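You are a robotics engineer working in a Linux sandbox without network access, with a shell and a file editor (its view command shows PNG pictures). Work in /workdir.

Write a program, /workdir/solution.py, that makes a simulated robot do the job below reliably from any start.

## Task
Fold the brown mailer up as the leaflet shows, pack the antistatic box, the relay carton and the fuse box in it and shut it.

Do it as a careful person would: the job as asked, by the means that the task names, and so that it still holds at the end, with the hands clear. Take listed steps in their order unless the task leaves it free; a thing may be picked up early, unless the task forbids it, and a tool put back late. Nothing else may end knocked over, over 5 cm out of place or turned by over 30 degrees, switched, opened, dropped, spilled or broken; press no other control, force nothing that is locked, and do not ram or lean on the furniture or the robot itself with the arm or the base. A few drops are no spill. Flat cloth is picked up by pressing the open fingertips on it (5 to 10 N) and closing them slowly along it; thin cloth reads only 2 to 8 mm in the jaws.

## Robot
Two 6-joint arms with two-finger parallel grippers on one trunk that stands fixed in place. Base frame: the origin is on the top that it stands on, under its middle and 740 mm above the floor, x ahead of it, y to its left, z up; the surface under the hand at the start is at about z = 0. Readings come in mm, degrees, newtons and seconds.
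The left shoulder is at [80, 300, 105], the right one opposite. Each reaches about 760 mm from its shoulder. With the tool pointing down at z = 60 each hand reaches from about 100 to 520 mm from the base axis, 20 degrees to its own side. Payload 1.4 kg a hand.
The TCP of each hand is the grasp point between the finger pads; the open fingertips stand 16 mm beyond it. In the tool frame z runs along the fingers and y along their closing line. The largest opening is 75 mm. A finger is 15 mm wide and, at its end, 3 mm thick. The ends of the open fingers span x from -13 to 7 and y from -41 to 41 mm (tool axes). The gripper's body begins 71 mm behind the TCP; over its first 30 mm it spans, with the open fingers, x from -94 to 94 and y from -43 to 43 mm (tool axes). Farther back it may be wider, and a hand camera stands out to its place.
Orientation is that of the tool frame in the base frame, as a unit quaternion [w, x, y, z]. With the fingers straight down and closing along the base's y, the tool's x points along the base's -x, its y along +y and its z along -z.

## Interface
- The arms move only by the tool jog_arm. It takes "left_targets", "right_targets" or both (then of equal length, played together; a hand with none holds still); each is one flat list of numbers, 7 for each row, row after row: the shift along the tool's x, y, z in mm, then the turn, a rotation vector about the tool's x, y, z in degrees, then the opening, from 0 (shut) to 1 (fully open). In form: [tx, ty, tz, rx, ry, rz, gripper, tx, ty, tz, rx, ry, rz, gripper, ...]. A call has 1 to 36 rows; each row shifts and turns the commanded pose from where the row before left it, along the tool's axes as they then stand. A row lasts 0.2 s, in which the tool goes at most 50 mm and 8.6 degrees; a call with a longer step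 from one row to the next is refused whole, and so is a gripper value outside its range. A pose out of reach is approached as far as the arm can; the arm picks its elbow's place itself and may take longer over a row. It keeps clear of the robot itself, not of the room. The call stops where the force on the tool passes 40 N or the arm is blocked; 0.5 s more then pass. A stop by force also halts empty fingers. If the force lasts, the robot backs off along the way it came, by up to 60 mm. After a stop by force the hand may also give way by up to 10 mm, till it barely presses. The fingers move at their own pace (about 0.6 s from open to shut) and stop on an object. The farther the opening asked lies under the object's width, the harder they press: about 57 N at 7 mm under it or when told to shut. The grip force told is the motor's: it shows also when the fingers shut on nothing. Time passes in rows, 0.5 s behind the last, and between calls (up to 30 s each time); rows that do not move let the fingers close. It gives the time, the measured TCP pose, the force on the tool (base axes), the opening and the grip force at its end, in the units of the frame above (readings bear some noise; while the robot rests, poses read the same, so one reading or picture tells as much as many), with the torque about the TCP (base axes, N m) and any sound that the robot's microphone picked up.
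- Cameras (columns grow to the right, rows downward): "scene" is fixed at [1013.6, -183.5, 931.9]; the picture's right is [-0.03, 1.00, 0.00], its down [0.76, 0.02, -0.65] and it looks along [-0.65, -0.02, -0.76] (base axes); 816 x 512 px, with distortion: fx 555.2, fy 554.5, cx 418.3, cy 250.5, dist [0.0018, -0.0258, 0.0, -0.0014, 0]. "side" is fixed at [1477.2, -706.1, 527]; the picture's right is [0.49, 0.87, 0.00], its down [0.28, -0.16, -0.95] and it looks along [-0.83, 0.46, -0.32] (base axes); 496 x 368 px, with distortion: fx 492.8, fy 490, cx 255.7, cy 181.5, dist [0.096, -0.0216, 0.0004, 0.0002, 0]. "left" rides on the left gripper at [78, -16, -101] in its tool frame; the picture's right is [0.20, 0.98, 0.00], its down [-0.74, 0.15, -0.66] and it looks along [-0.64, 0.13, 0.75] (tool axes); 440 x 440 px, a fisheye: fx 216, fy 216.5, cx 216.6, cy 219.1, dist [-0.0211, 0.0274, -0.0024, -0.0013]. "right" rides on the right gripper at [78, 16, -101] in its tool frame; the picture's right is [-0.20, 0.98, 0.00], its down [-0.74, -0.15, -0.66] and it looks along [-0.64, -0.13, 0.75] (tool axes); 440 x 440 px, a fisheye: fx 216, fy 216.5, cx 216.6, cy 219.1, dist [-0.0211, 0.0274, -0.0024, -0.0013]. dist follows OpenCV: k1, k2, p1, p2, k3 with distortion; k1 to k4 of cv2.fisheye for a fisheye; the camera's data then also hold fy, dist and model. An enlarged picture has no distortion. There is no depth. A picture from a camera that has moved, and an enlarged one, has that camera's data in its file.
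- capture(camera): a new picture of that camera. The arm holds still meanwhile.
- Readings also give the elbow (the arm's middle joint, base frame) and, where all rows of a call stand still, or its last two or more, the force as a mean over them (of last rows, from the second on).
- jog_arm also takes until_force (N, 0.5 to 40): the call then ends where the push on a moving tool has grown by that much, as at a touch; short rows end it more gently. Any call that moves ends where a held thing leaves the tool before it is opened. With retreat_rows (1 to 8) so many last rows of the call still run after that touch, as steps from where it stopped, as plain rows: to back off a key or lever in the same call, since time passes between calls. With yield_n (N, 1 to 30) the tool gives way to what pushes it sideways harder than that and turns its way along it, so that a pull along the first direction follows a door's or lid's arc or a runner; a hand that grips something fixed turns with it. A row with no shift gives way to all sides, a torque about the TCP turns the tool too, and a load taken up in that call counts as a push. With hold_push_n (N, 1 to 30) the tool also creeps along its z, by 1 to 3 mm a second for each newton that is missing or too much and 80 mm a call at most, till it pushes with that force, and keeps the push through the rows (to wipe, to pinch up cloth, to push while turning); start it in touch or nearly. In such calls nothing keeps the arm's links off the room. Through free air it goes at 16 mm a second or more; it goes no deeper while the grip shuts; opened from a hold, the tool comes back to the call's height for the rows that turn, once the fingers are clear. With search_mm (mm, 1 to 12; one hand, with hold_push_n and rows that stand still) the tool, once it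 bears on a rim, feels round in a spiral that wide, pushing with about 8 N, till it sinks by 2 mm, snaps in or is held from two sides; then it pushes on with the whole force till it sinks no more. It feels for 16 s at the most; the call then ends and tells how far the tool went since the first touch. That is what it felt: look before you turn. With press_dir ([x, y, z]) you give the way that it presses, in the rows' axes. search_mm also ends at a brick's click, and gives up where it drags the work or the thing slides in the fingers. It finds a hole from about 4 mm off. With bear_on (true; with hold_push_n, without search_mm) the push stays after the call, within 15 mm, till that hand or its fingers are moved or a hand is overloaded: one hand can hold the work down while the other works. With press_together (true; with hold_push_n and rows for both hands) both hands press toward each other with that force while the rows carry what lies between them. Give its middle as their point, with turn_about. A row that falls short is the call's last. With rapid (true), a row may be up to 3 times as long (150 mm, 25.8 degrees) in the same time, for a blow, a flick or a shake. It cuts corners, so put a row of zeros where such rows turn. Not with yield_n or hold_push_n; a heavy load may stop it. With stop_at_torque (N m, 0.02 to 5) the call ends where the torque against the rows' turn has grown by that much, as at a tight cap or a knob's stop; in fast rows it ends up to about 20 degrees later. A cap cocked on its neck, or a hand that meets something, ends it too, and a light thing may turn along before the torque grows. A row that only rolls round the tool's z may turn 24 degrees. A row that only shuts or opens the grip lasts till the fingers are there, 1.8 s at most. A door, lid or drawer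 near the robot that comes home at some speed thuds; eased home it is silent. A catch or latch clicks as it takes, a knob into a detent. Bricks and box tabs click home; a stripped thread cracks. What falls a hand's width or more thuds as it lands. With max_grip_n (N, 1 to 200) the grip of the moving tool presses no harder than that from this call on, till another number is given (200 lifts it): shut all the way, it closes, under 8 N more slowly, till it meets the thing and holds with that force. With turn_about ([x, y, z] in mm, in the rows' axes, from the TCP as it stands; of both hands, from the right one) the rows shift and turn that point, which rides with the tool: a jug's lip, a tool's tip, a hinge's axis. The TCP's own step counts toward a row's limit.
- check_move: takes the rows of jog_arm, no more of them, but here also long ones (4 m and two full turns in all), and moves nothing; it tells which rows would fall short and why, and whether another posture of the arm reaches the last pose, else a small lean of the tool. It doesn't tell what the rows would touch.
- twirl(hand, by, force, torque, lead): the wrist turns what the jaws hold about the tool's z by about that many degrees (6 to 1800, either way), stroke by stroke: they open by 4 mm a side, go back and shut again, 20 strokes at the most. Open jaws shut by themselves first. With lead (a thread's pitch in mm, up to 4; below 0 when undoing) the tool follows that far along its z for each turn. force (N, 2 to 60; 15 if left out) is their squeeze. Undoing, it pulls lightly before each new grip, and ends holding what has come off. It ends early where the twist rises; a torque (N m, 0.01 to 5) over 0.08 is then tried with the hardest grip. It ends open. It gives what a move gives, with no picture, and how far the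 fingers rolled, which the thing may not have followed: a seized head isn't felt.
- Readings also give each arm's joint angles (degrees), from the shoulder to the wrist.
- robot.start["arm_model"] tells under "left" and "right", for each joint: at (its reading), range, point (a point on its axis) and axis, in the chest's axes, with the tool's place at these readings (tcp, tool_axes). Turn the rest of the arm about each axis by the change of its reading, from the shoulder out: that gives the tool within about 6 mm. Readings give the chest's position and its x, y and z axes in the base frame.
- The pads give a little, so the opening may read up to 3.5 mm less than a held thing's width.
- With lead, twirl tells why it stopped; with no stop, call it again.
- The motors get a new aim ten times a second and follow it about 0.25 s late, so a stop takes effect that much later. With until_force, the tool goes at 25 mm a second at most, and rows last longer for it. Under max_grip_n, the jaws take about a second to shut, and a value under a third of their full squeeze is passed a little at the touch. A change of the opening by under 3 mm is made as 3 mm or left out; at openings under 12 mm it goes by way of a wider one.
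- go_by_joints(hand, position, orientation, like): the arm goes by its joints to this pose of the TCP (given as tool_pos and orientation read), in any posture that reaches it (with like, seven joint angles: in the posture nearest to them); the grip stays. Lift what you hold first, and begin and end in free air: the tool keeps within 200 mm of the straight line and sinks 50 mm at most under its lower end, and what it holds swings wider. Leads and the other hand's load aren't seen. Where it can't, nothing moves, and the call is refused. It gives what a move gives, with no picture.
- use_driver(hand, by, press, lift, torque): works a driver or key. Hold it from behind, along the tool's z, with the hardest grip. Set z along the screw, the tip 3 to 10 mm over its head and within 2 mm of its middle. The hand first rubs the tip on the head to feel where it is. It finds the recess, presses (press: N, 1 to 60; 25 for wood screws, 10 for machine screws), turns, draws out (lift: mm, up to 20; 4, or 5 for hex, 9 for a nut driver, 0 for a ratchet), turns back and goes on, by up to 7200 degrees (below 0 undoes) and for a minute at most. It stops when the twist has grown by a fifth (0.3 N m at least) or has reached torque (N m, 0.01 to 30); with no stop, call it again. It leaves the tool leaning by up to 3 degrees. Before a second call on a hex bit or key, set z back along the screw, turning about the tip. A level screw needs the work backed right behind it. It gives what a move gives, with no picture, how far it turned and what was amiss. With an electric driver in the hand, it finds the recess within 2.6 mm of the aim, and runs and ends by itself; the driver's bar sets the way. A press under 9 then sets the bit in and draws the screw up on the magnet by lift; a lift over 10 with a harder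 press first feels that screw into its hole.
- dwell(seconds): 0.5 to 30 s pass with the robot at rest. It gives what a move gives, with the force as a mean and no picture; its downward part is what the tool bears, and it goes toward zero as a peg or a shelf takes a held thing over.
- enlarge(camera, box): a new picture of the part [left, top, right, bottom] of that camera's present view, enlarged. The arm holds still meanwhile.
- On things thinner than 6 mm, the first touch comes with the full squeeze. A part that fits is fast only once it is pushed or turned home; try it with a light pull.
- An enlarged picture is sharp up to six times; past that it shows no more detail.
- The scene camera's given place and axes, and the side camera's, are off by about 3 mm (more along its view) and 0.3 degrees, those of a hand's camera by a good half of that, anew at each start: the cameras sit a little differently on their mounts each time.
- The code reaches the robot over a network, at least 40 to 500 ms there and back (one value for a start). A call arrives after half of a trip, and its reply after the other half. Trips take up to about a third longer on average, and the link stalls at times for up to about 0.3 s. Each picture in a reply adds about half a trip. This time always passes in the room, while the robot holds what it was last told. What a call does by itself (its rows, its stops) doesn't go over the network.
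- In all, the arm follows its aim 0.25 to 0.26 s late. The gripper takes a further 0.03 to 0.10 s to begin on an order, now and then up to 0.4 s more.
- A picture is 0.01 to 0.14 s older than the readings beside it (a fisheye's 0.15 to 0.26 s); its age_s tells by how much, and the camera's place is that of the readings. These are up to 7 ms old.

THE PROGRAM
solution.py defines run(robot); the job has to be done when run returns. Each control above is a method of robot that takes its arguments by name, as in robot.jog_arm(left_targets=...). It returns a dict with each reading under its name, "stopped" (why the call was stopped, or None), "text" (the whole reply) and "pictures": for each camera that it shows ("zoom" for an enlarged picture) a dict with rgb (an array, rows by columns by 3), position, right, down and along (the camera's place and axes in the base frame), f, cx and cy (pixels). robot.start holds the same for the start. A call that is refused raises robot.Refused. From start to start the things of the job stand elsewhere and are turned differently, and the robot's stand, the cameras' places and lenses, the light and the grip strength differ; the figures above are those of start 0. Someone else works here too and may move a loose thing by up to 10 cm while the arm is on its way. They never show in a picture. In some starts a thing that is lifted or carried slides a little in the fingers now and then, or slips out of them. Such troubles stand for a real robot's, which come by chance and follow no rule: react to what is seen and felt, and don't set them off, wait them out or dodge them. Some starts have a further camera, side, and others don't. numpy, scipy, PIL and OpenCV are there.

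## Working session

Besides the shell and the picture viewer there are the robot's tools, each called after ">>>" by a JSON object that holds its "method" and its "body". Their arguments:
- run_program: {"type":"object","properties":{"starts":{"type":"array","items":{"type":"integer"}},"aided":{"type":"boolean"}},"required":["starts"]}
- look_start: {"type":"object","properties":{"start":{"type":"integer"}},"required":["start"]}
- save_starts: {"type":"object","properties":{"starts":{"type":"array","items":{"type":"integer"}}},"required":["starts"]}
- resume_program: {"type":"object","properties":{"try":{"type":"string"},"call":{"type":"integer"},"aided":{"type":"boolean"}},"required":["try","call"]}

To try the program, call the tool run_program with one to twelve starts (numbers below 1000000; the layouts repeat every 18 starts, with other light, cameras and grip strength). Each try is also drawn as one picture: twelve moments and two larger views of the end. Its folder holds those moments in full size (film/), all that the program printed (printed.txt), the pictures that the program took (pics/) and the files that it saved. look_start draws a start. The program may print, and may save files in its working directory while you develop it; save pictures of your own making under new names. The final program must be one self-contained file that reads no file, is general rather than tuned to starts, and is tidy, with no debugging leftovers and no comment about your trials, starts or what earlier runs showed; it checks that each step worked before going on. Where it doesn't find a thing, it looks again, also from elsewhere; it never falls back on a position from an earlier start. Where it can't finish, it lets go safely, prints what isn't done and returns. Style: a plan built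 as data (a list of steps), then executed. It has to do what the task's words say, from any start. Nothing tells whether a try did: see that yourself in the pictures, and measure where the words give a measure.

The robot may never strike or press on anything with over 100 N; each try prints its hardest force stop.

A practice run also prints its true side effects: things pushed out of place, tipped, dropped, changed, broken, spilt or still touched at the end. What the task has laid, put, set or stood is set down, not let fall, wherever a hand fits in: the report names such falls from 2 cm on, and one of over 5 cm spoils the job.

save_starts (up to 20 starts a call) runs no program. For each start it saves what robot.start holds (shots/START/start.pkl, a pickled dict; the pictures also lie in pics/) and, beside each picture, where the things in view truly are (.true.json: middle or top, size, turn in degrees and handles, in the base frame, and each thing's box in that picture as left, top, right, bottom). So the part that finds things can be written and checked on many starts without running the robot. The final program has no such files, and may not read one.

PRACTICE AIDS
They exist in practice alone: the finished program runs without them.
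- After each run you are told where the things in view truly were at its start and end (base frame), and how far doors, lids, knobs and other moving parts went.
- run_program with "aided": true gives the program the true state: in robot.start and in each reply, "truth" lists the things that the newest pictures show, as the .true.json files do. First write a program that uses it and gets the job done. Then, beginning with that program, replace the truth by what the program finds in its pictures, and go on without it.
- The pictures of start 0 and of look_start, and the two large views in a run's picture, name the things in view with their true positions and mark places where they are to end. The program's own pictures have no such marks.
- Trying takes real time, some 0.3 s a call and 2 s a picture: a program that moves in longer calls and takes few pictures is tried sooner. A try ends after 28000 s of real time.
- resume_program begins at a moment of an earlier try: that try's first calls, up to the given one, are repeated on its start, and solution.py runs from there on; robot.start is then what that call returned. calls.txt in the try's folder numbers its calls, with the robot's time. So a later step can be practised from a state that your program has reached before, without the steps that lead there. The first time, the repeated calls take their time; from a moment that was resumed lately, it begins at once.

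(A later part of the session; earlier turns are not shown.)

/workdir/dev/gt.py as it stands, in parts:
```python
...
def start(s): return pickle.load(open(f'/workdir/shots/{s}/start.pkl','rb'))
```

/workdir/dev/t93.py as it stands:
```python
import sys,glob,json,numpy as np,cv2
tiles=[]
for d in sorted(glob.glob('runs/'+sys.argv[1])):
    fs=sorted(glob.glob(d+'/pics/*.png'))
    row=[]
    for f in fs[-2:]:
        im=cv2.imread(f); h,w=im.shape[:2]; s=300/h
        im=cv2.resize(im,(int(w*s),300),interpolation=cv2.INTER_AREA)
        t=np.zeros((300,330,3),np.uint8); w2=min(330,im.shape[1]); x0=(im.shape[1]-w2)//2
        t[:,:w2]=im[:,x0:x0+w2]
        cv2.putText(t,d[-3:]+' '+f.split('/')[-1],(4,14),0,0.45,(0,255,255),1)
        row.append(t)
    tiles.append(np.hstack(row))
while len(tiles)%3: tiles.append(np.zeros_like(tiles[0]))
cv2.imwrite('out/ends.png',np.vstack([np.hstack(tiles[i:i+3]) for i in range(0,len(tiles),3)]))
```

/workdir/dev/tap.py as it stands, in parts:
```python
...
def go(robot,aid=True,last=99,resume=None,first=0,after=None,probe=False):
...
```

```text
truly, parts that move: brown mailer front wall turns from 90 (shut) to 0 (open) degrees: 0 at the start, 0 to 145.1 on the way, 89.2 at the end; brown mailer right front ear turns from 90 (shut) to 0 (open) degrees: -0 at the start, -23.3 to 153.3 on the way, 89.6 at the end; brown mailer right outer wall turns from 90 (shut) to 0 (open) degrees: 0 at the start, -3.4 to 90.4 on the way, 89.6 at the end; brown mailer right wall top turns from 90 (shut) to 0 (open) degrees: 0 at the start, -1 to 98.3 on the way, 93.6 at the end; brown mailer back wall turns from 90 (shut) to 0 (open) degrees: -0 at the start, -0.1 to 91.1 on the way, 91.1 at the end; brown mailer right inner wall turns from 90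 (shut) to 0 (open) degrees: 0 at the start, 0 to 112 on the way, 85.8 at the end; brown mailer right back ear turns from 90 (shut) to 0 (open) degrees: 0 at the start, -73.7 to 167.3 on the way, 89.6 at the end; brown mailer left front ear turns from 90 (shut) to 0 (open) degrees: -0 at the start, -23.3 to 162.1 on the way, 89.6 at the end

start 125: the program ran to its end; ended at 1485 s after 690 calls; force stops 0; side effects: none; picture: runs/075_start125/film.png
truly, at the start (base frame, mm): brown mailer middle [305.0, 212.0, 2.0], turned 83.0 degrees; antistatic box middle [364.0, -275.0, 9.0], turned -27.0 degrees; brown mailer inside top [301.0, 212.0, 3.0], turned 83.0 degrees; relay carton middle [409.0, -85.0, 9.0], turned -151.0 degrees; fuse box middle [131.0, -38.0, 9.0], turned 134.0 degrees; brown mailer right front ear middle [420.0, 333.0, 2.0], turned to -0.0 degrees (shut 90.0, open 0.0); brown mailer right outer wall middle [323.0, 353.0, 2.0], turned to 0.0 degrees (shut 90.0, open 0.0); brown mailer front wall middle [404.0, 199.0, 2.0], turned to 0.0 degrees (shut 90.0, open 0.0); brown mailer right wall top middle [328.0, 390.0, 2.0], turned to 0.0 degrees (shut 90.0, open 0.0); brown mailer right inner wall middle [332.0, 427.0, 2.0], turned to 0.0 degrees (shut 90.0, open 0.0); brown mailer right back ear middle [224.0, 358.0, 2.0], turned to 0.0 degrees (shut 90.0, open 0.0); brown mailer back wall middle [205.0, 225.0, 2.0], turned to -0.0 degrees (shut 90.0, open 0.0); brown mailer left front ear middle [386.0, 66.0, 2.0], turned to -0.0 degrees (shut 90.0, open 0.0); brown mailer left outer wall middle [287.0, 71.0, 2.0], turned to 0.0 degrees (shut 90.0, open 0.0); brown mailer right lid wing middle [121.0, 359.0, 2.0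], turned to 0.0 degrees (shut 90.0, open 0.0); brown mailer left wall top middle [282.0, 34.0, 2.0], turned to 0.0 degrees (shut 90.0, open 0.0)
truly, at the end (base frame, mm): brown mailer middle [355.0, 33.0, 2.0], turned 88.0 degrees; antistatic box middle [321.0, 13.0, 12.0], turned 86.0 degrees; brown mailer inside top [351.0, 33.0, 3.0], turned 88.0 degrees; relay carton middle [378.0, 78.0, 12.0], turned -91.0 degrees; fuse box middle [379.0, -11.0, 12.0], turned -91.0 degrees; brown mailer left wall top middle [352.0, -72.0, 69.0], turned to 93.0 degrees (shut 90.0, open 0.0); brown mailer right wall top middle [358.0, 138.0, 69.0], turned to 93.3 degrees (shut 90.0, open 0.0); brown mailer left outer wall middle [352.0, -76.0, 36.0], turned to 89.6 degrees (shut 90.0, open 0.0); brown mailer left front ear middle [389.0, -73.0, 35.0], turned to 89.6 degrees (shut 90.0, open 0.0); brown mailer right outer wall middle [358.0, 141.0, 36.0], turned to 89.6 degrees (shut 90.0, open 0.0); brown mailer left lid wing middle [353.0, -63.0, 42.0], turned to 92.8 degrees (shut 90.0, open 0.0); brown mailer left inner wall middle [352.0, -69.0, 36.0], turned to 86.4 degrees (shut 90.0, open 0.0); brown mailer right lid wing middle [358.0, 129.0, 42.0], turned to 92.4 degrees (shut 90.0, open 0.0); brown mailer right inner wall middle [358.0, 134.0, 36.0], turned to 86.1 degrees (shut 90.0, open 0.0); brown mailer left back ear middle [317.0, -71.0, 34.0], turned to 89.6 degrees (shut 90.0, open 0.0); brown mailer right back ear middle [322.0, 139.0, 34.0], turned to 89.6 degrees (shut 90.0, open 0.0)
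truly, parts that move: brown mailer right front ear turns from 90 (shut) to 0 (open) degrees: -0 at the start, -73.2 to 151.4 on the way, 89.6 at the end; brown mailer right outer wall turns from 90 (shut) to 0 (open) degrees: 0 at the start, -4.3 to 90.4 on the way, 89.6 at the end; brown mailer front wall turns from 90 (shut) to 0 (open) degrees: 0 at the start, 0 to 159.9 on the way, 89.3 at the end; brown mailer right wall top turns from 90 (shut) to 0 (open) degrees: 0 at the start, -1.1 to 99.5 on the way, 93.3 at the end; brown mailer right inner wall turns from 90 (shut) to 0 (open) degrees: 0 at the start, 0 to 115.5 on the way, 86.1 at the end; brown mailer right back ear turns from 90 (shut) to 0 (open) degrees: 0 at the start, -76.3 to 168.4 on the way, 89.6 at the end; brown mailer back wall turns from 90 (shut) to 0 (open) degrees: -0 at the start, -0.1 to 91.1 on the way, 91.1 at the end; brown mailer left front ear turns from 90 (shut) to 0 (open) degrees: -0 at the start, -73.2 to 152.9 on the way, 89.6 at the end
pry up a side panel: the right hand can't reach
pack the antistatic box: the antistatic box is not in the fingers

start 126: the program ran to its end; ended at 1044 s after 611 calls; force stops 0; side effects: none; picture: runs/075_start126/film.png
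truly, at the start (base frame, mm): brown mailer middle [294.0, -70.0, 2.0], turned 100.0 degrees; antistatic box middle [561.0, -452.0, 9.0], turned -44.0 degrees; brown mailer inside top [290.0, -71.0, 3.0], turned 100.0 degrees; relay carton middle [516.0, -112.0, 9.0], turned 39.0 degrees; fuse box middle [452.0, -293.0, 9.0], turned -65.0 degrees; brown mailer left inner wall middle [331.0, -283.0, 2.0], turned to 0.0 degrees (shut 90.0, open 0.0); brown mailer left wall top middle [325.0, -247.0, 2.0], turned to 0.0 degrees (shut 90.0, open 0.0); brown mailer left front ear middle [415.0, -186.0, 2.0], turned to -0.0 degrees (shut 90.0, open 0.0); brown mailer left outer wall middle [318.0, -210.0, 2.0], turned to 0.0 degrees (shut 90.0, open 0.0); brown mailer left back ear middle [219.0, -220.0, 2.0], turned to 0.0 degrees (shut 90.0, open 0.0); brown mailer right inner wall middle [257.0, 144.0, 2.0], turned to 0.0 degrees (shut 90.0, open 0.0); brown mailer right front ear middle [368.0, 80.0, 2.0], turned to -0.0 degrees (shut 90.0, open 0.0); brown mailer right wall top middle [263.0, 107.0, 2.0], turned to 0.0 degrees (shut 90.0, open 0.0); brown mailer front wall middle [393.0, -53.0, 2.0], turned to 0.0 degrees (shut 90.0, open 0.0); brown mailer right outer wall middle [269.0, 71.0, 2.0], turned to 0.0 degrees (shut 90.0, open 0.0); brown mailer left lid wing middle [117.0, -225.0, 2.0], turned to 0.0 degrees (shut 90.0, open 0.0)
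truly, at the end (base frame, mm): brown mailer middle [347.0, -40.0, 2.0], turned 91.0 degrees; antistatic box middle [316.0, -63.0, 12.0], turned 90.0 degrees; brown mailer inside top [343.0, -40.0, 3.0], turned 91.0 degrees; relay carton middle [371.0, 6.0, 12.0], turned 91.0 degrees; fuse box middle [375.0, -85.0, 12.0], turned 91.0 degrees; brown mailer right wall top middle [345.0, 65.0, 69.0], turned to 92.9 degrees (shut 90.0, open 0.0); brown mailer left wall top middle [349.0, -145.0, 69.0], turned to 93.8 degrees (shut 90.0, open 0.0); brown mailer right outer wall middle [345.0, 68.0, 36.0], turned to 89.6 degrees (shut 90.0, open 0.0); brown mailer left outer wall middle [349.0, -149.0, 36.0], turned to 89.6 degrees (shut 90.0, open 0.0); brown mailer right front ear middle [382.0, 66.0, 35.0], turned to 89.6 degrees (shut 90.0, open 0.0); brown mailer left front ear middle [386.0, -145.0, 35.0], turned to 89.6 degrees (shut 90.0, open 0.0); brown mailer right lid wing middle [346.0, 56.0, 42.0], turned to 91.5 degrees (shut 90.0, open 0.0); brown mailer left lid wing middle [349.0, -137.0, 42.0], turned to 91.3 degrees (shut 90.0, open 0.0); brown mailer right inner wall middle [346.0, 61.0, 36.0], turned to 86.5 degrees (shut 90.0, open 0.0); brown mailer left inner wall middle [349.0, -142.0, 36.0], turned to 85.6 degrees (shut 90.0, open 0.0); brown mailer left back ear middle [313.0, -146.0, 34.0], turned to 89.6 degrees (shut 90.0, open 0.0)
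truly, parts that move: brown mailer left inner wall turns from 90 (shut) to 0 (open) degrees: 0 at the start, 0 to 112.8 on the way, 85.6 at the end; brown mailer left wall top turns from 90 (shut) to 0 (open) degrees: 0 at the start, -1.5 to 99.1 on the way, 93.8 at the end; brown mailer left front ear turns from 90 (shut) to 0 (open) degrees: -0 at the start, -28.1 to 150.8 on the way, 89.6 at the end; brown mailer left outer wall turns from 90 (shut) to 0 (open) degrees: 0 at the start, -2.5 to 90.4 on the way, 89.6 at the end; brown mailer left back ear turns from 90 (shut) to 0 (open) degrees: 0 at the start, -74.9 to 167.3 on the way, 89.6 at the end; brown mailer right inner wall turns from 90 (shut) to 0 (open) degrees: 0 at the start, -0.1 to 116.5 on the way, 86.5 at the end; brown mailer right front ear turns from 90 (shut) to 0 (open) degrees: -0 at the start, -28.1 to 162.5 on the way, 89.6 at the end; brown mailer right wall top turns from 90 (shut) to 0 (open) degrees: 0 at the start, 0 to 99.2 on the way, 92.9 at the end

start 127: the program ran to its end; ended at 1142 s after 671 calls; force stops 0; side effects: none; picture: runs/075_start127/film.png
truly, at the start (base frame, mm): brown mailer middle [274.0, 231.0, 2.0], turned 112.0 degrees; antistatic box middle [121.0, -80.0, 9.0], turned -18.0 degrees; brown mailer inside top [270.0, 230.0, 3.0], turned 112.0 degrees; relay carton middle [329.0, -202.0, 9.0], turned 40.0 degrees; fuse box middle [414.0, -94.0, 9.0], turned 42.0 degrees; brown mailer front wall middle [367.0, 269.0, 2.0], turned to 0.0 degrees (shut 90.0, open 0.0); brown mailer right front ear middle [315.0, 393.0, 2.0], turned to -0.0 degrees (shut 90.0, open 0.0); brown mailer left front ear middle [416.0, 143.0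, 2.0], turned to -0.0 degrees (shut 90.0, open 0.0); brown mailer right outer wall middle [221.0, 363.0, 2.0], turned to 0.0 degrees (shut 90.0, open 0.0); brown mailer left outer wall middle [327.0, 99.0, 2.0], turned to 0.0 degrees (shut 90.0, open 0.0); brown mailer right wall top middle [207.0, 398.0, 2.0], turned to 0.0 degrees (shut 90.0, open 0.0); brown mailer left wall top middle [341.0, 64.0, 2.0], turned to 0.0 degrees (shut 90.0, open 0.0); brown mailer back wall middle [180.0, 194.0, 2.0], turned to -0.0 degrees (shut 90.0, open 0.0); brown mailer right inner wall middle [193.0, 432.0, 2.0], turned to 0.0 degrees (shut 90.0, open 0.0); brown mailer right back ear middle [131.0, 319.0, 2.0], turned to 0.0 degrees (shut 90.0, open 0.0); brown mailer left inner wall middle [355.0, 30.0, 2.0], turned to 0.0 degrees (shut 90.0, open 0.0)
truly, at the end (base frame, mm): brown mailer middle [328.0, 33.0, 2.0], turned 88.0 degrees; antistatic box middle [295.0, 8.0, 12.0], turned -93.0 degrees; brown mailer inside top [324.0, 33.0, 3.0], turned 88.0 degrees; relay carton middle [355.0, 76.0, 12.0], turned 89.0 degrees; fuse box middle [356.0, -14.0, 12.0], turned 89.0 degrees; brown mailer left wall top middle [325.0, -72.0, 69.0], turned to 93.0 degrees (shut 90.0, open 0.0); brown mailer right wall top middle [331.0, 138.0, 69.0], turned to 94.0 degrees (shut 90.0, open 0.0); brown mailer left outer wall middle [325.0, -76.0, 36.0], turned to 89.6 degrees (shut 90.0, open 0.0); brown mailer right outer wall middle [331.0, 141.0, 36.0], turned to 89.6 degrees (shut 90.0, open 0.0); brown mailer left front ear middle [362.0, -73.0, 35.0], turned to 89.6 degrees (shut 90.0, open 0.0); brown mailer right front ear middle [367.0, 137.0, 35.0], turned to 89.6 degrees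 (shut 90.0, open 0.0); brown mailer left lid wing middle [325.0, -64.0, 42.0], turned to 91.6 degrees (shut 90.0, open 0.0); brown mailer right lid wing middle [330.0, 129.0, 42.0], turned to 92.2 degrees (shut 90.0, open 0.0); brown mailer left inner wall middle [325.0, -69.0, 36.0], turned to 86.4 degrees (shut 90.0, open 0.0); brown mailer right inner wall middle [330.0, 134.0, 36.0], turned to 85.4 degrees (shut 90.0, open 0.0); brown mailer right back ear middle [295.0, 139.0, 34.0], turned to 89.6 degrees (shut 90.0, open 0.0)
truly, parts that move: brown mailer front wall turns from 90 (shut) to 0 (open) degrees: 0 at the start, 0 to 148 on the way, 89.3 at the end; brown mailer right front ear turns from 90 (shut) to 0 (open) degrees: -0 at the start, -30.9 to 150.9 on the way, 89.6 at the end; brown mailer left front ear turns from 90 (shut) to 0 (open) degrees: -0 at the start, -30.9 to 160.4 on the way, 89.6 at the end; brown mailer right outer wall turns from 90 (shut) to 0 (open) degrees: 0 at the start, -0.1 to 90.4 on the way, 89.6 at the end; brown mailer left outer wall turns from 90 (shut) to 0 (open) degrees: 0 at the start, -0.1 to 90.5 on the way, 89.6 at the end; brown mailer right wall top turns from 90 (shut) to 0 (open) degrees: 0 at the start, -1.2 to 98.8 on the way, 94 at the end; brown mailer left wall top turns from 90 (shut) to 0 (open) degrees: 0 at the start, -1.2 to 99.5 on the way, 93 at the end; brown mailer back wall turns from 90 (shut) to 0 (open) degrees: -0 at the start, -0.1 to 91.1 on the way, 91.1 at the end

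start 128: the program ran to its end; ended at 1145 s after 689 calls; force stops 0; side effects: none; picture: runs/075_start128/film.png
truly, at the start (base frame, mm): brown mailer middle [307.0, 226.0, 2.0], turned 90.0 degrees; antistatic box middle [378.0, -204.0, 9.0], turned 66.0 degrees; brown mailer inside top [303.0, 226.0, 3.0], turned 90.0 degrees; relay carton middle [251.0, -230.0, 9.0], turned -166.0 degrees; fuse box middle [319.0, -94.0, 9.0], turned -144.0 degrees; brown mailer right front ear middle [406.0, 361.0, 2.0], turned to -0.0 degrees (shut 90.0, open 0.0); brown mailer front wall middle [408.0, 227.0, 2.0], turned to 0.0 degrees (shut 90.0, open 0.0); brown mailer right outer wall middle [307.0, 369.0, 2.0], turned to 0.0 degrees (shut 90.0, open 0.0); brown mailer right wall top middle [307.0, 406.0, 2.0], turned to 0.0 degrees (shut 90.0, open 0.0); brown mailer right inner wall middle [306.0, 443.0, 2.0], turned to 0.0 degrees (shut 90.0, open 0.0); brown mailer right back ear middle [208.0, 361.0, 2.0], turned to 0.0 degrees (shut 90.0, open 0.0); brown mailer back wall middle [207.0, 226.0, 2.0], turned to -0.0 degrees (shut 90.0, open 0.0); brown mailer left front ear middle [407.0, 92.0, 2.0], turned to -0.0 degrees (shut 90.0, open 0.0); brown mailer left outer wall middle [308.0, 84.0, 2.0], turned to 0.0 degrees (shut 90.0, open 0.0); brown mailer left wall top middle [308.0, 46.0, 2.0], turned to 0.0 degrees (shut 90.0, open 0.0); brown mailer left back ear middle [209.0, 91.0, 2.0], turned to 0.0 degrees (shut 90.0, open 0.0)
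truly, at the end (base frame, mm): brown mailer middle [352.0, 44.0, 2.0], turned 91.0 degrees; antistatic box middle [320.0, 17.0, 12.0], turned 89.0 degrees; brown mailer inside top [348.0, 44.0, 3.0], turned 91.0 degrees; relay carton middle [376.0, 86.0, 12.0], turned -89.0 degrees; fuse box middle [380.0, -2.0, 12.0], turned -89.0 degrees; brown mailer left wall top middle [353.0, -61.0, 69.0], turned to 92.5 degrees (shut 90.0, open 0.0); brown mailer right wall top middle [350.0, 149.0, 69.0], turned to 93.5 degrees (shut 90.0, open 0.0); brown mailer left outer wall middle [353.0, -64.0, 36.0], turned to 89.6 degrees (shut 90.0, open 0.0); brown mailer left front ear middle [390.0, -60.0, 35.0], turned to 89.6 degrees (shut 90.0, open 0.0); brown mailer right outer wall middle [350.0, 153.0, 36.0], turned to 89.6 degrees (shut 90.0, open 0.0); brown mailer left lid wing middle [353.0, -52.0, 42.0], turned to 91.9 degrees (shut 90.0, open 0.0); brown mailer left inner wall middle [353.0, -57.0, 36.0], turned to 86.9 degrees (shut 90.0, open 0.0); brown mailer right front ear middle [387.0, 150.0, 35.0], turned to 89.6 degrees (shut 90.0, open 0.0); brown mailer right lid wing middle [350.0, 141.0, 42.0], turned to 91.0 degrees (shut 90.0, open 0.0); brown mailer right inner wall middle [350.0, 146.0, 36.0], turned to 85.9 degrees (shut 90.0, open 0.0); brown mailer left back ear middle [318.0, -61.0, 34.0], turned to 89.6 degrees (shut 90.0, open 0.0)
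truly, parts that move: brown mailer right front ear turns from 90 (shut) to 0 (open) degrees: -0 at the start, -28 to 152.4 on the way, 89.6 at the end; brown mailer front wall turns from 90 (shut) to 0 (open) degrees: 0 at the start, 0 to 147.3 on the way, 89.2 at the end; brown mailer right outer wall turns from 90 (shut) to 0 (open) degrees: 0 at the start, -3.6 to 90.4 on the way, 89.6 at the end; brown mailer right wall top turns from 90 (shut) to 0 (open) degrees: 0 at the start, -1.2 to 98.4 on the way, 93.5 at the end; brown mailer right inner wall turns from 90 (shut) to 0 (open) degrees: 0 at the start, 0 to 113.8 on the way, 85.9 at the end; brown mailer right back ear turns from 90 (shut) to 0 (open) degrees: 0 at the start, -72.8 to 168.1 on the way, 89.6 at the end; brown mailer back wall turns from 90 (shut) to 0 (open) degrees: -0 at the start, -0.1 to 91.1 on the way, 91.1 at the end; brown mailer left front ear turns from 90 (shut) to 0 (open) degrees: -0 at the start, -28 to 162.1 on the way, 89.6 at the end
set the things aside: the antistatic box is not in the fingers
```

```bash
cd /workdir; for d in runs/075_start*; do echo "== $d: $(cat $d/printed.txt | tr '\n' '|')"; done; python3 dev/t93.py '075_start*'; python3 - <<'E'
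import cv2,numpy as np,glob
fs=sorted(glob.glob('runs/075_start122/pics/*.png'))
fs=[f for f in fs if int(f.split('/')[-1][:3])>470 and ('zoom' in f or 'right' in f)]
print(len(fs),[f.split('/')[-1] for f in fs])
def tile(f):
    im=cv2.imread(f); h,w=im.shape[:2]; s=320/max(h,w)
    im=cv2.resize(im,(int(w*s),int(h*s)),interpolation=cv2.INTER_AREA); t=np.zeros((320,320,3),np.uint8); t[:im.shape[0],:im.shape[1]]=im
    cv2.putText(t,f.split('/')[-1],(4,14),0,0.45,(0,255,255),1); return t
fs=fs[-24:]
T=[tile(f) for f in fs]
cv2.imwrite('out/s122.png',np.vstack([np.hstack(T[i:i+6]) for i in range(0,24,6)]))
E
```

```text
== runs/075_start117: set the things aside: the right hand can't reach|
== runs/075_start118: set the things aside: the relay carton is not in the fingers|
== runs/075_start119: 
== runs/075_start120: 
== runs/075_start121: 
== runs/075_start122: 
== runs/075_start123: 
== runs/075_start124: 
== runs/075_start125: pry up a side panel: the right hand can't reach|pack the antistatic box: the antistatic box is not in the fingers|
== runs/075_start126: 
== runs/075_start127: 
== runs/075_start128: set the things aside: the antistatic box is not in the fingers|
33 ['501_right.png', '502_zoom.png', '503_zoom.png', '506_right.png', '526_right.png', '530_right.png', '531_zoom.png', '532_zoom.png', '536_right.png', '560_right.png', '564_right.png', '565_zoom.png', '566_zoom.png', '570_right.png', '588_right.png', '592_right.png', '593_zoom.png', '594_zoom.png', '616_right.png', '617_zoom.png', '618_zoom.png', '641_right.png', '642_zoom.png', '643_zoom.png', '667_right.png', '668_zoom.png', '669_zoom.png', '703_right.png', '704_zoom.png', '705_zoom.png', '713_right.png', '714_zoom.png', '715_zoom.png']
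```

View /workdir/out/s122.png

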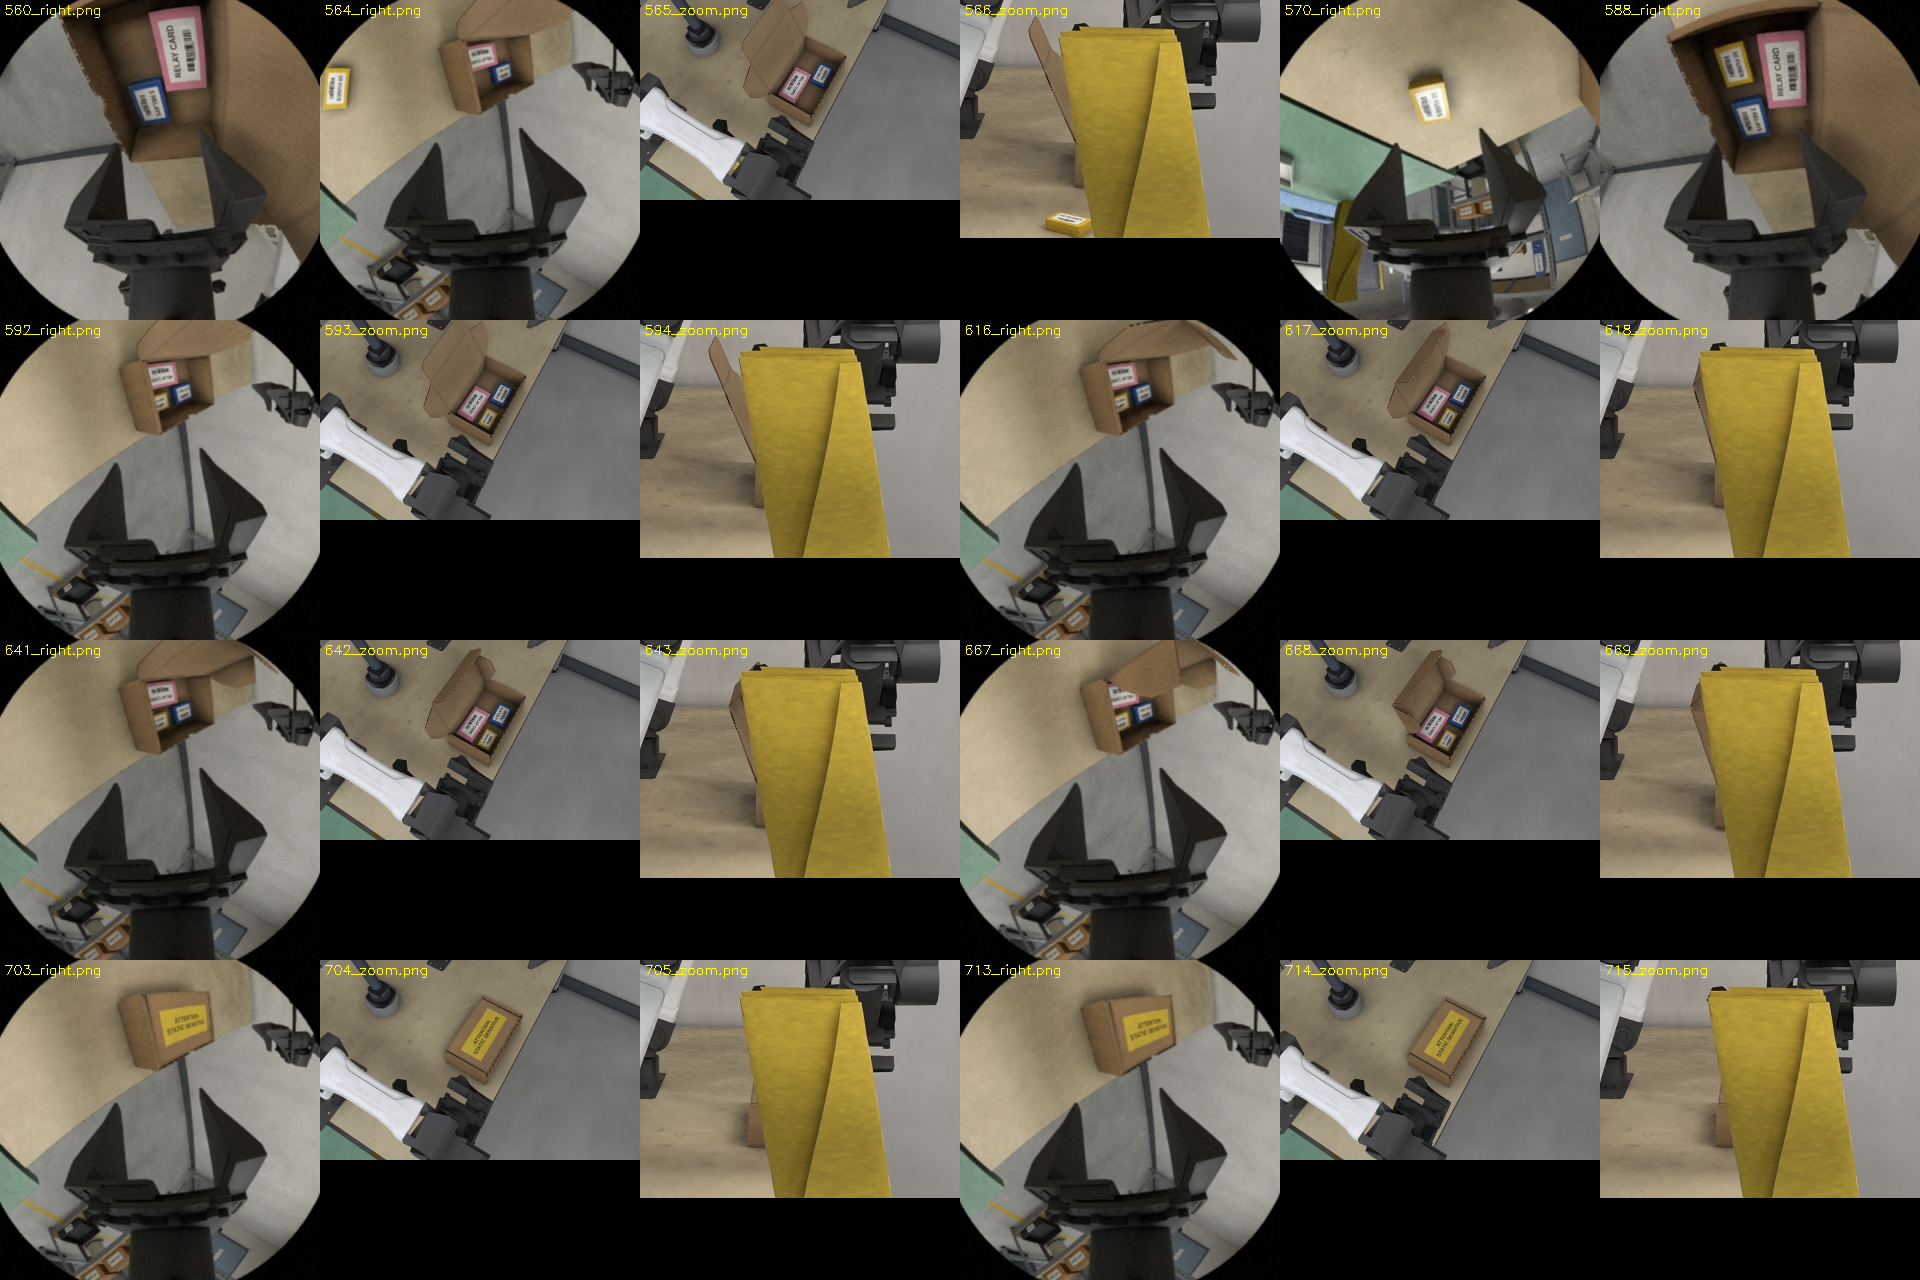

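View /workdir/out/ends.png

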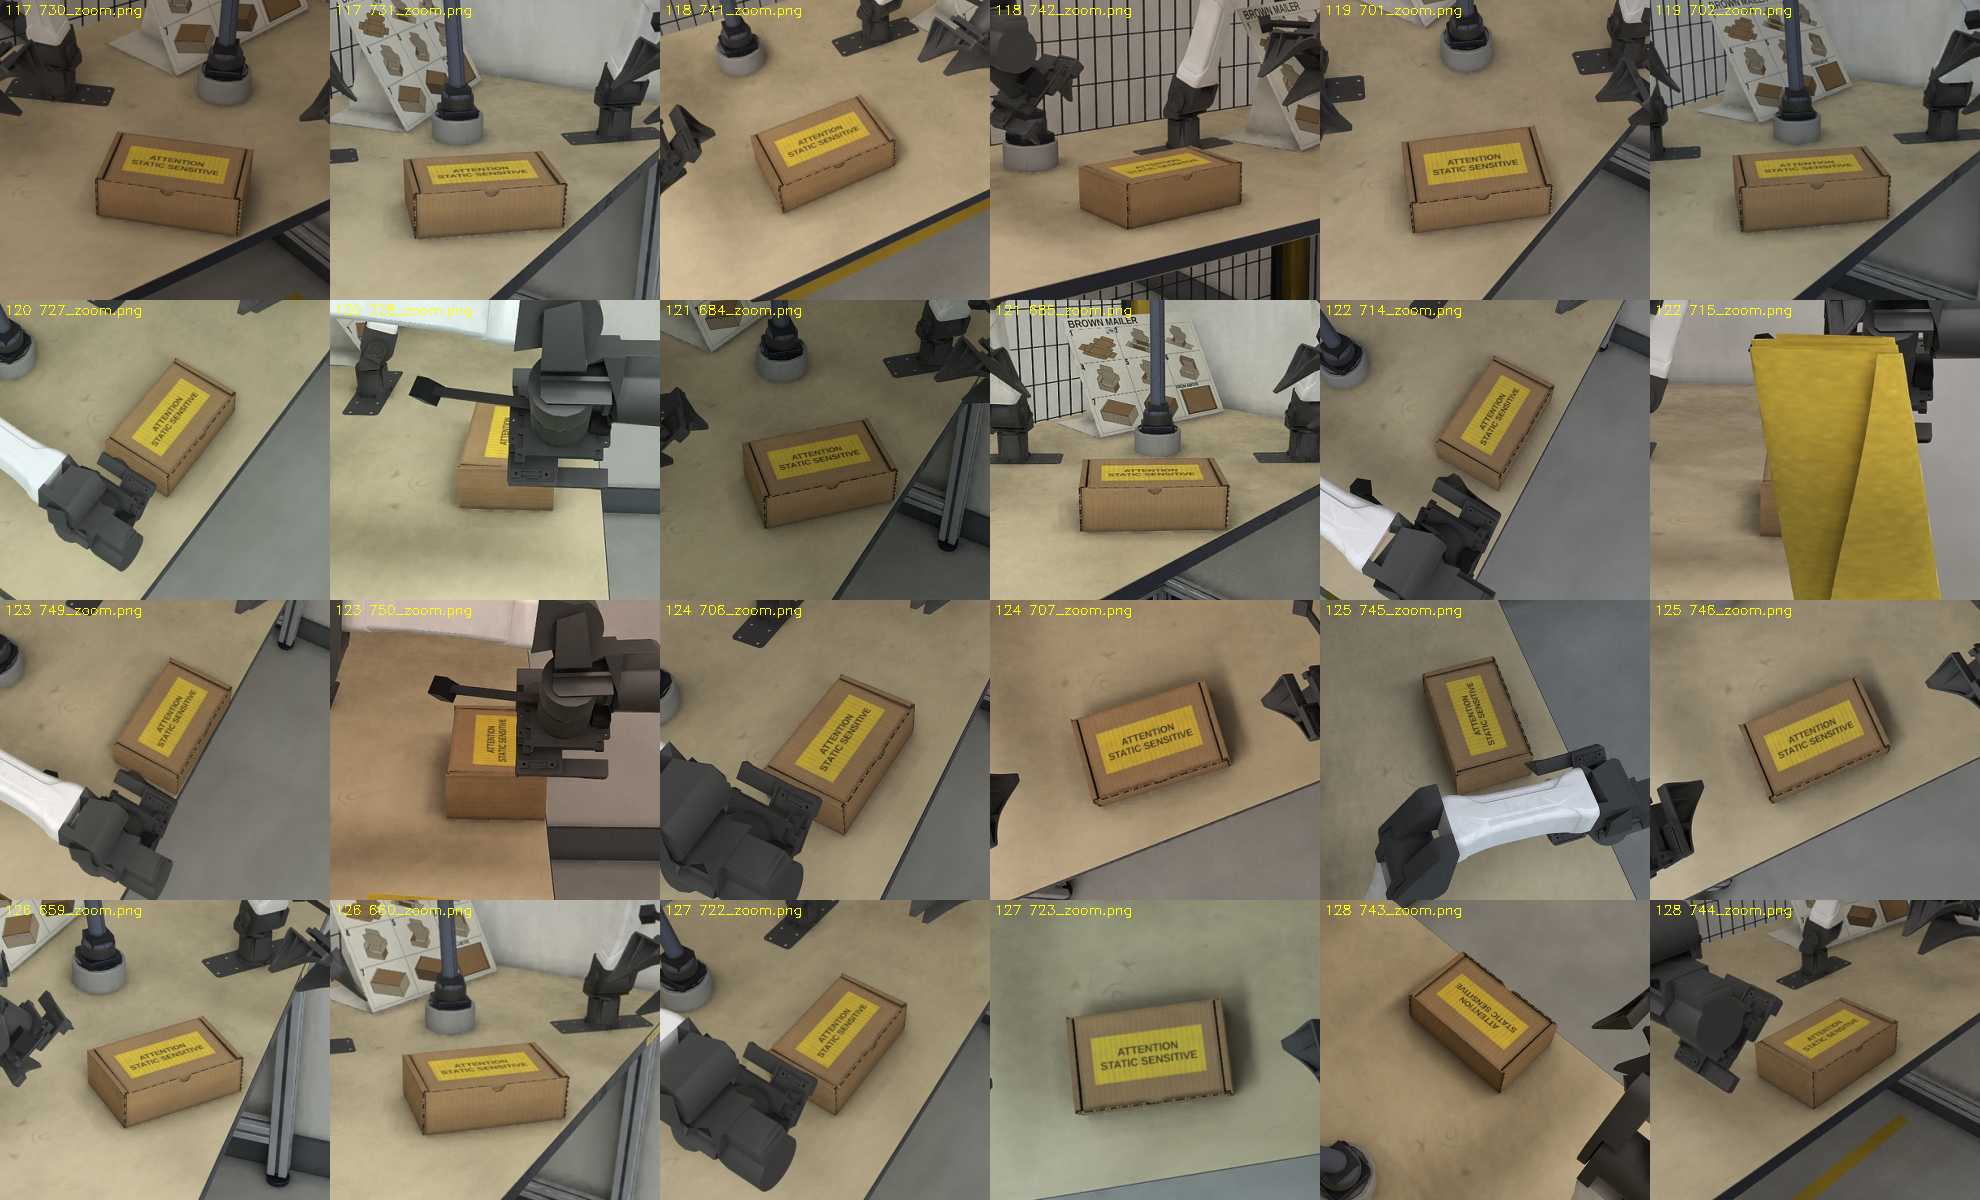

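```bash
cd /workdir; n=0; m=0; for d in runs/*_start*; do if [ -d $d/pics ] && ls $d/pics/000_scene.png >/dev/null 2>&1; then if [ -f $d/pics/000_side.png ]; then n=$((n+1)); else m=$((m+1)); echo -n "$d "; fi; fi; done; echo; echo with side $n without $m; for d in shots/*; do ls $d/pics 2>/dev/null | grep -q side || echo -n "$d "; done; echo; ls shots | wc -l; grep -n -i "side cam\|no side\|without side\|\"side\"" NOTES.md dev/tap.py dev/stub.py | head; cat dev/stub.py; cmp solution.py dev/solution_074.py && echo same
```

```text
with side 169 without 0

18
import sys; sys.path.insert(0,'/workdir/dev')
from tap import *
def run(robot): go(robot,aid=False)
same
```

```bash
cd /workdir; cat dev/tap.py | cut -c1-220; diff -r src dev/src_074 -x __pycache__ && echo "src unchanged"
```

```text
"""harness: logs, truth comparison, dataset, resume"""
import sys,pickle,glob,os,traceback,time; sys.path[:0]=['/workdir/src']
from plan import *
np.set_printoptions(suppress=True,precision=1,linewidth=200)
NAMES={'back wall':'back','front wall':'front','lid':'lid','tuck flap':'tuck'}
for w,k in(('right','+'),('left','-')):
    for a,b in(('back ear','back ear'),('front ear','front ear'),('inner wall','inner'),('outer wall','outer'),('wall top','top'),('lid wing','wing')): NAMES[f'{w} {a}']=b+k
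short=lambda n:''.join(w[0] for w in n.rstrip('+-').split()).upper().replace('T','T' if n=='tuck' else 't')+(n[-1] if n[-1] in'+-' else '')
f0=lambda v:','.join(f'{x:.0f}' for x in v)
class Tap:
    def __init__(s,robot): s.robot,s.start,s.Refused,s.calls,s.A,s.P,s.t,s.fresh=robot,robot.start,robot.Refused,0,{},{},0,set(); s.see(robot.start)
    def __getstate__(s): return {k:v for k,v in s.__dict__.items() if k not in('robot','Refused')}
    def __setstate__(s,d): s.__dict__.update(d)
    def see(s,r):
        t=r.get('truth') or []; s.t=r.get('t',s.t)
        for x in t['things'] if isinstance(t,dict) else t:
            n=NAMES.get(x['name'][13:])
            if n and 'now' in x: s.A[n]=x['now']; s.fresh.add(n)
            elif 'centre' in x and 'yaw' in x: s.P[x['name']]=(*x['centre'],x['yaw'],x.get('tilt',0)); s.fresh.add(x['name'])
    def __getattr__(s,name):
        if name.startswith('_') or name=='robot': raise AttributeError(name)
        def call(**kw):
            s.calls+=1
            try: r=getattr(s.robot,name)(**kw)
            except s.Refused as e: print('  REFUSED',name,str(e)[:150]); raise
            s.see(r); s.W={h:r.get(h+'_wrist_force',s.__dict__.get('W',{}).get(h)) for h in HANDS}
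            if name=='jog_arm':
                extra=[l for l in r['text'].split('\n') if not l.startswith(('t:','left_','right_','chest','truth','stops so far','head pan','hardest press')) and 'joints allow' not in l]
                if extra: print(f'  NOTE c{s.calls}',' / '.join(extra)[:170])
            return r
        return call
def _slim(v):
    d={k:x for k,x in v.__dict__.items() if k not in('log','tint','maps')}; d['lens']={k:x for k,x in v.lens.items() if k!='rgb'}; return d
View.__getstate__=_slim
def pack_view(v):
    L=dict(v.lens); L['rgb']=cv2.imencode('.png',L['rgb'])[1]; return dict(camera=v.camera,lens=L,T=v.T,table=v.table,posture=getattr(v,'posture',None))
class Lab(Job):
    aid=True; D=np.eye(4); step=''; n=0; detail=''; probe=False; share=''
    def truth(s):
        b=s.rig.robot.P.get('brown mailer'); return None if b is None else s.D@place(b[0],b[1],b[3])
    def off(s,T,U): D=inv(T)@U; return f'({D[0,3]:.1f},{D[1,3]:.1f},{heading(D):.1f})'
    def save(s,kind,views,**kw):
        tap=s.rig.robot; s.n+=1
        pickle.dump(dict(kind=kind,step=s.step,views=[pack_view(v) for v in views],M=s.M,angles=dict(s.angles),true=s.truth(),A=dict(tap.A),P=dict(tap.P),fresh=set(tap.fresh),D=s.D,table=s.table,
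            q={h:(a.q,a.offset,a.opening) for h,a in s.rig.arm.items()},model=tap.start['arm_model'],**kw),open(f'{"probe" if kind=="probe" else "look"}{s.n:02d}.pkl','wb'))
    def calibrate(s,stations):
        V=Job.calibrate(s,stations); E=s.eyes; s.D=np.eye(4); T=s.truth()
        print(' calib',len(E.sightings),'sightings',''.join(v.camera[:2]+' ' for v,*_ in E.sightings),'rms',np.sqrt((E.misfit**2).mean()).round(2),'L',E.errors['left'][6:],'R',E.errors['right'][6:],'M-true',T is not None
        s.save('calib',V)
        if T is not None: s.D=s.M@inv(T)
        return V
    def spot(s,item,views,z=0,near=None,misfit=4.5):
        r=Job.spot(s,item,views,z,near,misfit); b=s.rig.robot.P.get(item.name)
        if near is not None: s.save('spot',views,item=item.name,T=item.T,found=r)
        if r and b: U=s.D@place(b[0],b[1],b[3]); U=U@place(0,0,180*(abs(heading(inv(U)@item.T))>90)); print('  spot',item.name[:5],views[0].camera,len(views),f0(b),s.off(U,item.T))
        else: print('  spot',item.name[:5],r,item.T is not None and f0([*item.T[:2,3],heading(item.T)]))
        return r
    def measure(s,views,expected):
        tap=s.rig.robot; s.save('look',views,expected=expected); T=s.truth(); was=s.M
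        ok=True
        if s.aid: s.M=T; s.angles.update(tap.A)
        else: ok=Job.measure(s,views,expected)
        show=[c for c in PANELS if c in expected or (c in tap.fresh and abs(tap.A.get(c,0)-s.angles[c])>6 and not(c[-1] in'+-' and is_rolled(s.angles,c[-1]) and 'wing' not in c))]
        print(f' look{s.n} {s.share} t={tap.t:.0f} M=({f0([*s.M[:2,3],heading(s.M)])}) moved{s.off(was,s.M)}',*([] if s.aid or T is None else ['err'+s.off(T,s.M)]),*[f'{short(c)}={s.angles[c]:.0f}'+(f'[{tap.A[c]:.0f}]' i
              *([f'tilt {tap.P["brown mailer"][4]}'] if T is not None and tap.P['brown mailer'][4] else []))
        tap.fresh.clear(); return ok
    def note(s,tag,*hands):
        tap=s.rig.robot
        if tag.startswith('share'): s.share=tag[6:]; return
        if s.probe and hands and not tag.startswith(('press','top','shut','pry')): h=hands[0]; tap.fresh.clear(); s.save('probe',[s.eyes.capture(h.name)],tag=tag,bend=h.arm.bend,goal=h.arm.goal,command=h.arm.command)
        o=f'   . {tag} c{tap.calls}'
        for h in hands:
            a=h.arm; p=h.tip(); o+=f' {h.name[0]}({f0(p)}) e({f0(p-apply(h.local(a.fk(a.goal)),TIP))}) o{a.opening:.1f} g{a.squeeze:.0f}'
            if a.opening>20: o+=' F'+'/'.join(','.join(f'{x:.1f}' for x in h.tip(finger(k,a.opening-3))) for k in(1,-1))
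        if tag=='rim': s.eyes.enlarge('scene',apply(s.M,[(x,y,z) for x in(-170,170) for y in(-80,80) for z in(0,130)]))
        if s.detail and tag.startswith(s.detail): tap.enlarge(camera=h.name,box=[140,160,300,260])
        o+=' N'+'/'.join(f'{np.linalg.norm(tap.W[h]):.0f}' for h in HANDS)
        T=s.truth(); o+=' '+' '.join(f'{short(c)}={v:.0f}' for c,v in tap.A.items() if abs(v-s.angles[c])>3)
        print(o,s.off(s.M,T) if T is not None else '')
def find_state(pattern,t):
    """the saved state, among runs matching the pattern, whose last call ended at time t"""
    for d in sorted(glob.glob(f'/workdir/runs/{pattern}_start*'),reverse=True):
        if not os.path.exists(d+'/calls.txt') or not os.path.exists(d+'/out.txt'): continue
        T={l.split()[0]:l.split()[1] for l in open(d+'/calls.txt') if len(l.split())>2}
        for l in open(d+'/out.txt'):
            if l.startswith(('#','END')):
                c=l.split()[-2][1:]
                if c in T and abs(float(T[c])-t)<0.06:
                    f=f"{d}/step{int(l.split()[0][1:]):02d}.pkl" if l[0]=='#' else sorted(glob.glob(d+'/step*.pkl'))[-1]
                    print('resumed',f[14:]); return pickle.load(open(f,'rb'))
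def go(robot,aid=True,last=99,resume=None,first=0,after=None,probe=False):
    sys.stdout=open('out.txt','w',buffering=1)
    try:
        if resume:
            j=find_state(resume,robot.start['t']); tap=j.rig.robot; tap.robot,tap.Refused=robot,robot.Refused; first=j.next
            for it in j.items: it.__class__=Item
        else:
            j=Lab(Tap(robot)); tap=j.rig.robot; j.step='survey'; j.aid=aid
            carry_out(j,Step('survey',j.survey,done=lambda:j.near is not None,look=False))
        j.aid=aid; j.probe=probe
        for i,st in list(enumerate(make_plan(j)))[first:last+1]:
            j.next=i; j.step=st.name; pickle.dump(j,open(f'step{i:02d}.pkl','wb')); print(f'#{i} {st.name} c{tap.calls} t={tap.t:.0f}')
            carry_out(j,st)
        j.next=last+1; pickle.dump(j,open(f'step{last+1:02d}.pkl','wb')); print(f'END c{tap.calls} t={tap.t:.0f}')
        if after: after(j)
    except Failed as e: print('FAILED',e)
    except Exception: print(traceback.format_exc()[-900:])
src unchanged
```

```bash
cd /workdir; cat > dev/stub_noside.py <<'E'
import sys; sys.path.insert(0,'/workdir/dev')
from tap import *
class NoSide:
    def __init__(s,robot):
        s._r=robot; s.Refused=robot.Refused
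        s.start={**robot.start,'pictures':{c:p for c,p in robot.start['pictures'].items() if c!='side'}}
    def __getattr__(s,name):
        def call(**kw):
            assert kw.get('camera')!='side'
            return getattr(s._r,name)(**kw)
        return call
def run(robot): go(NoSide(robot),aid=False)
E
cp dev/stub_noside.py solution.py; python3 -c "import solution"
```

```text
(no output)
```

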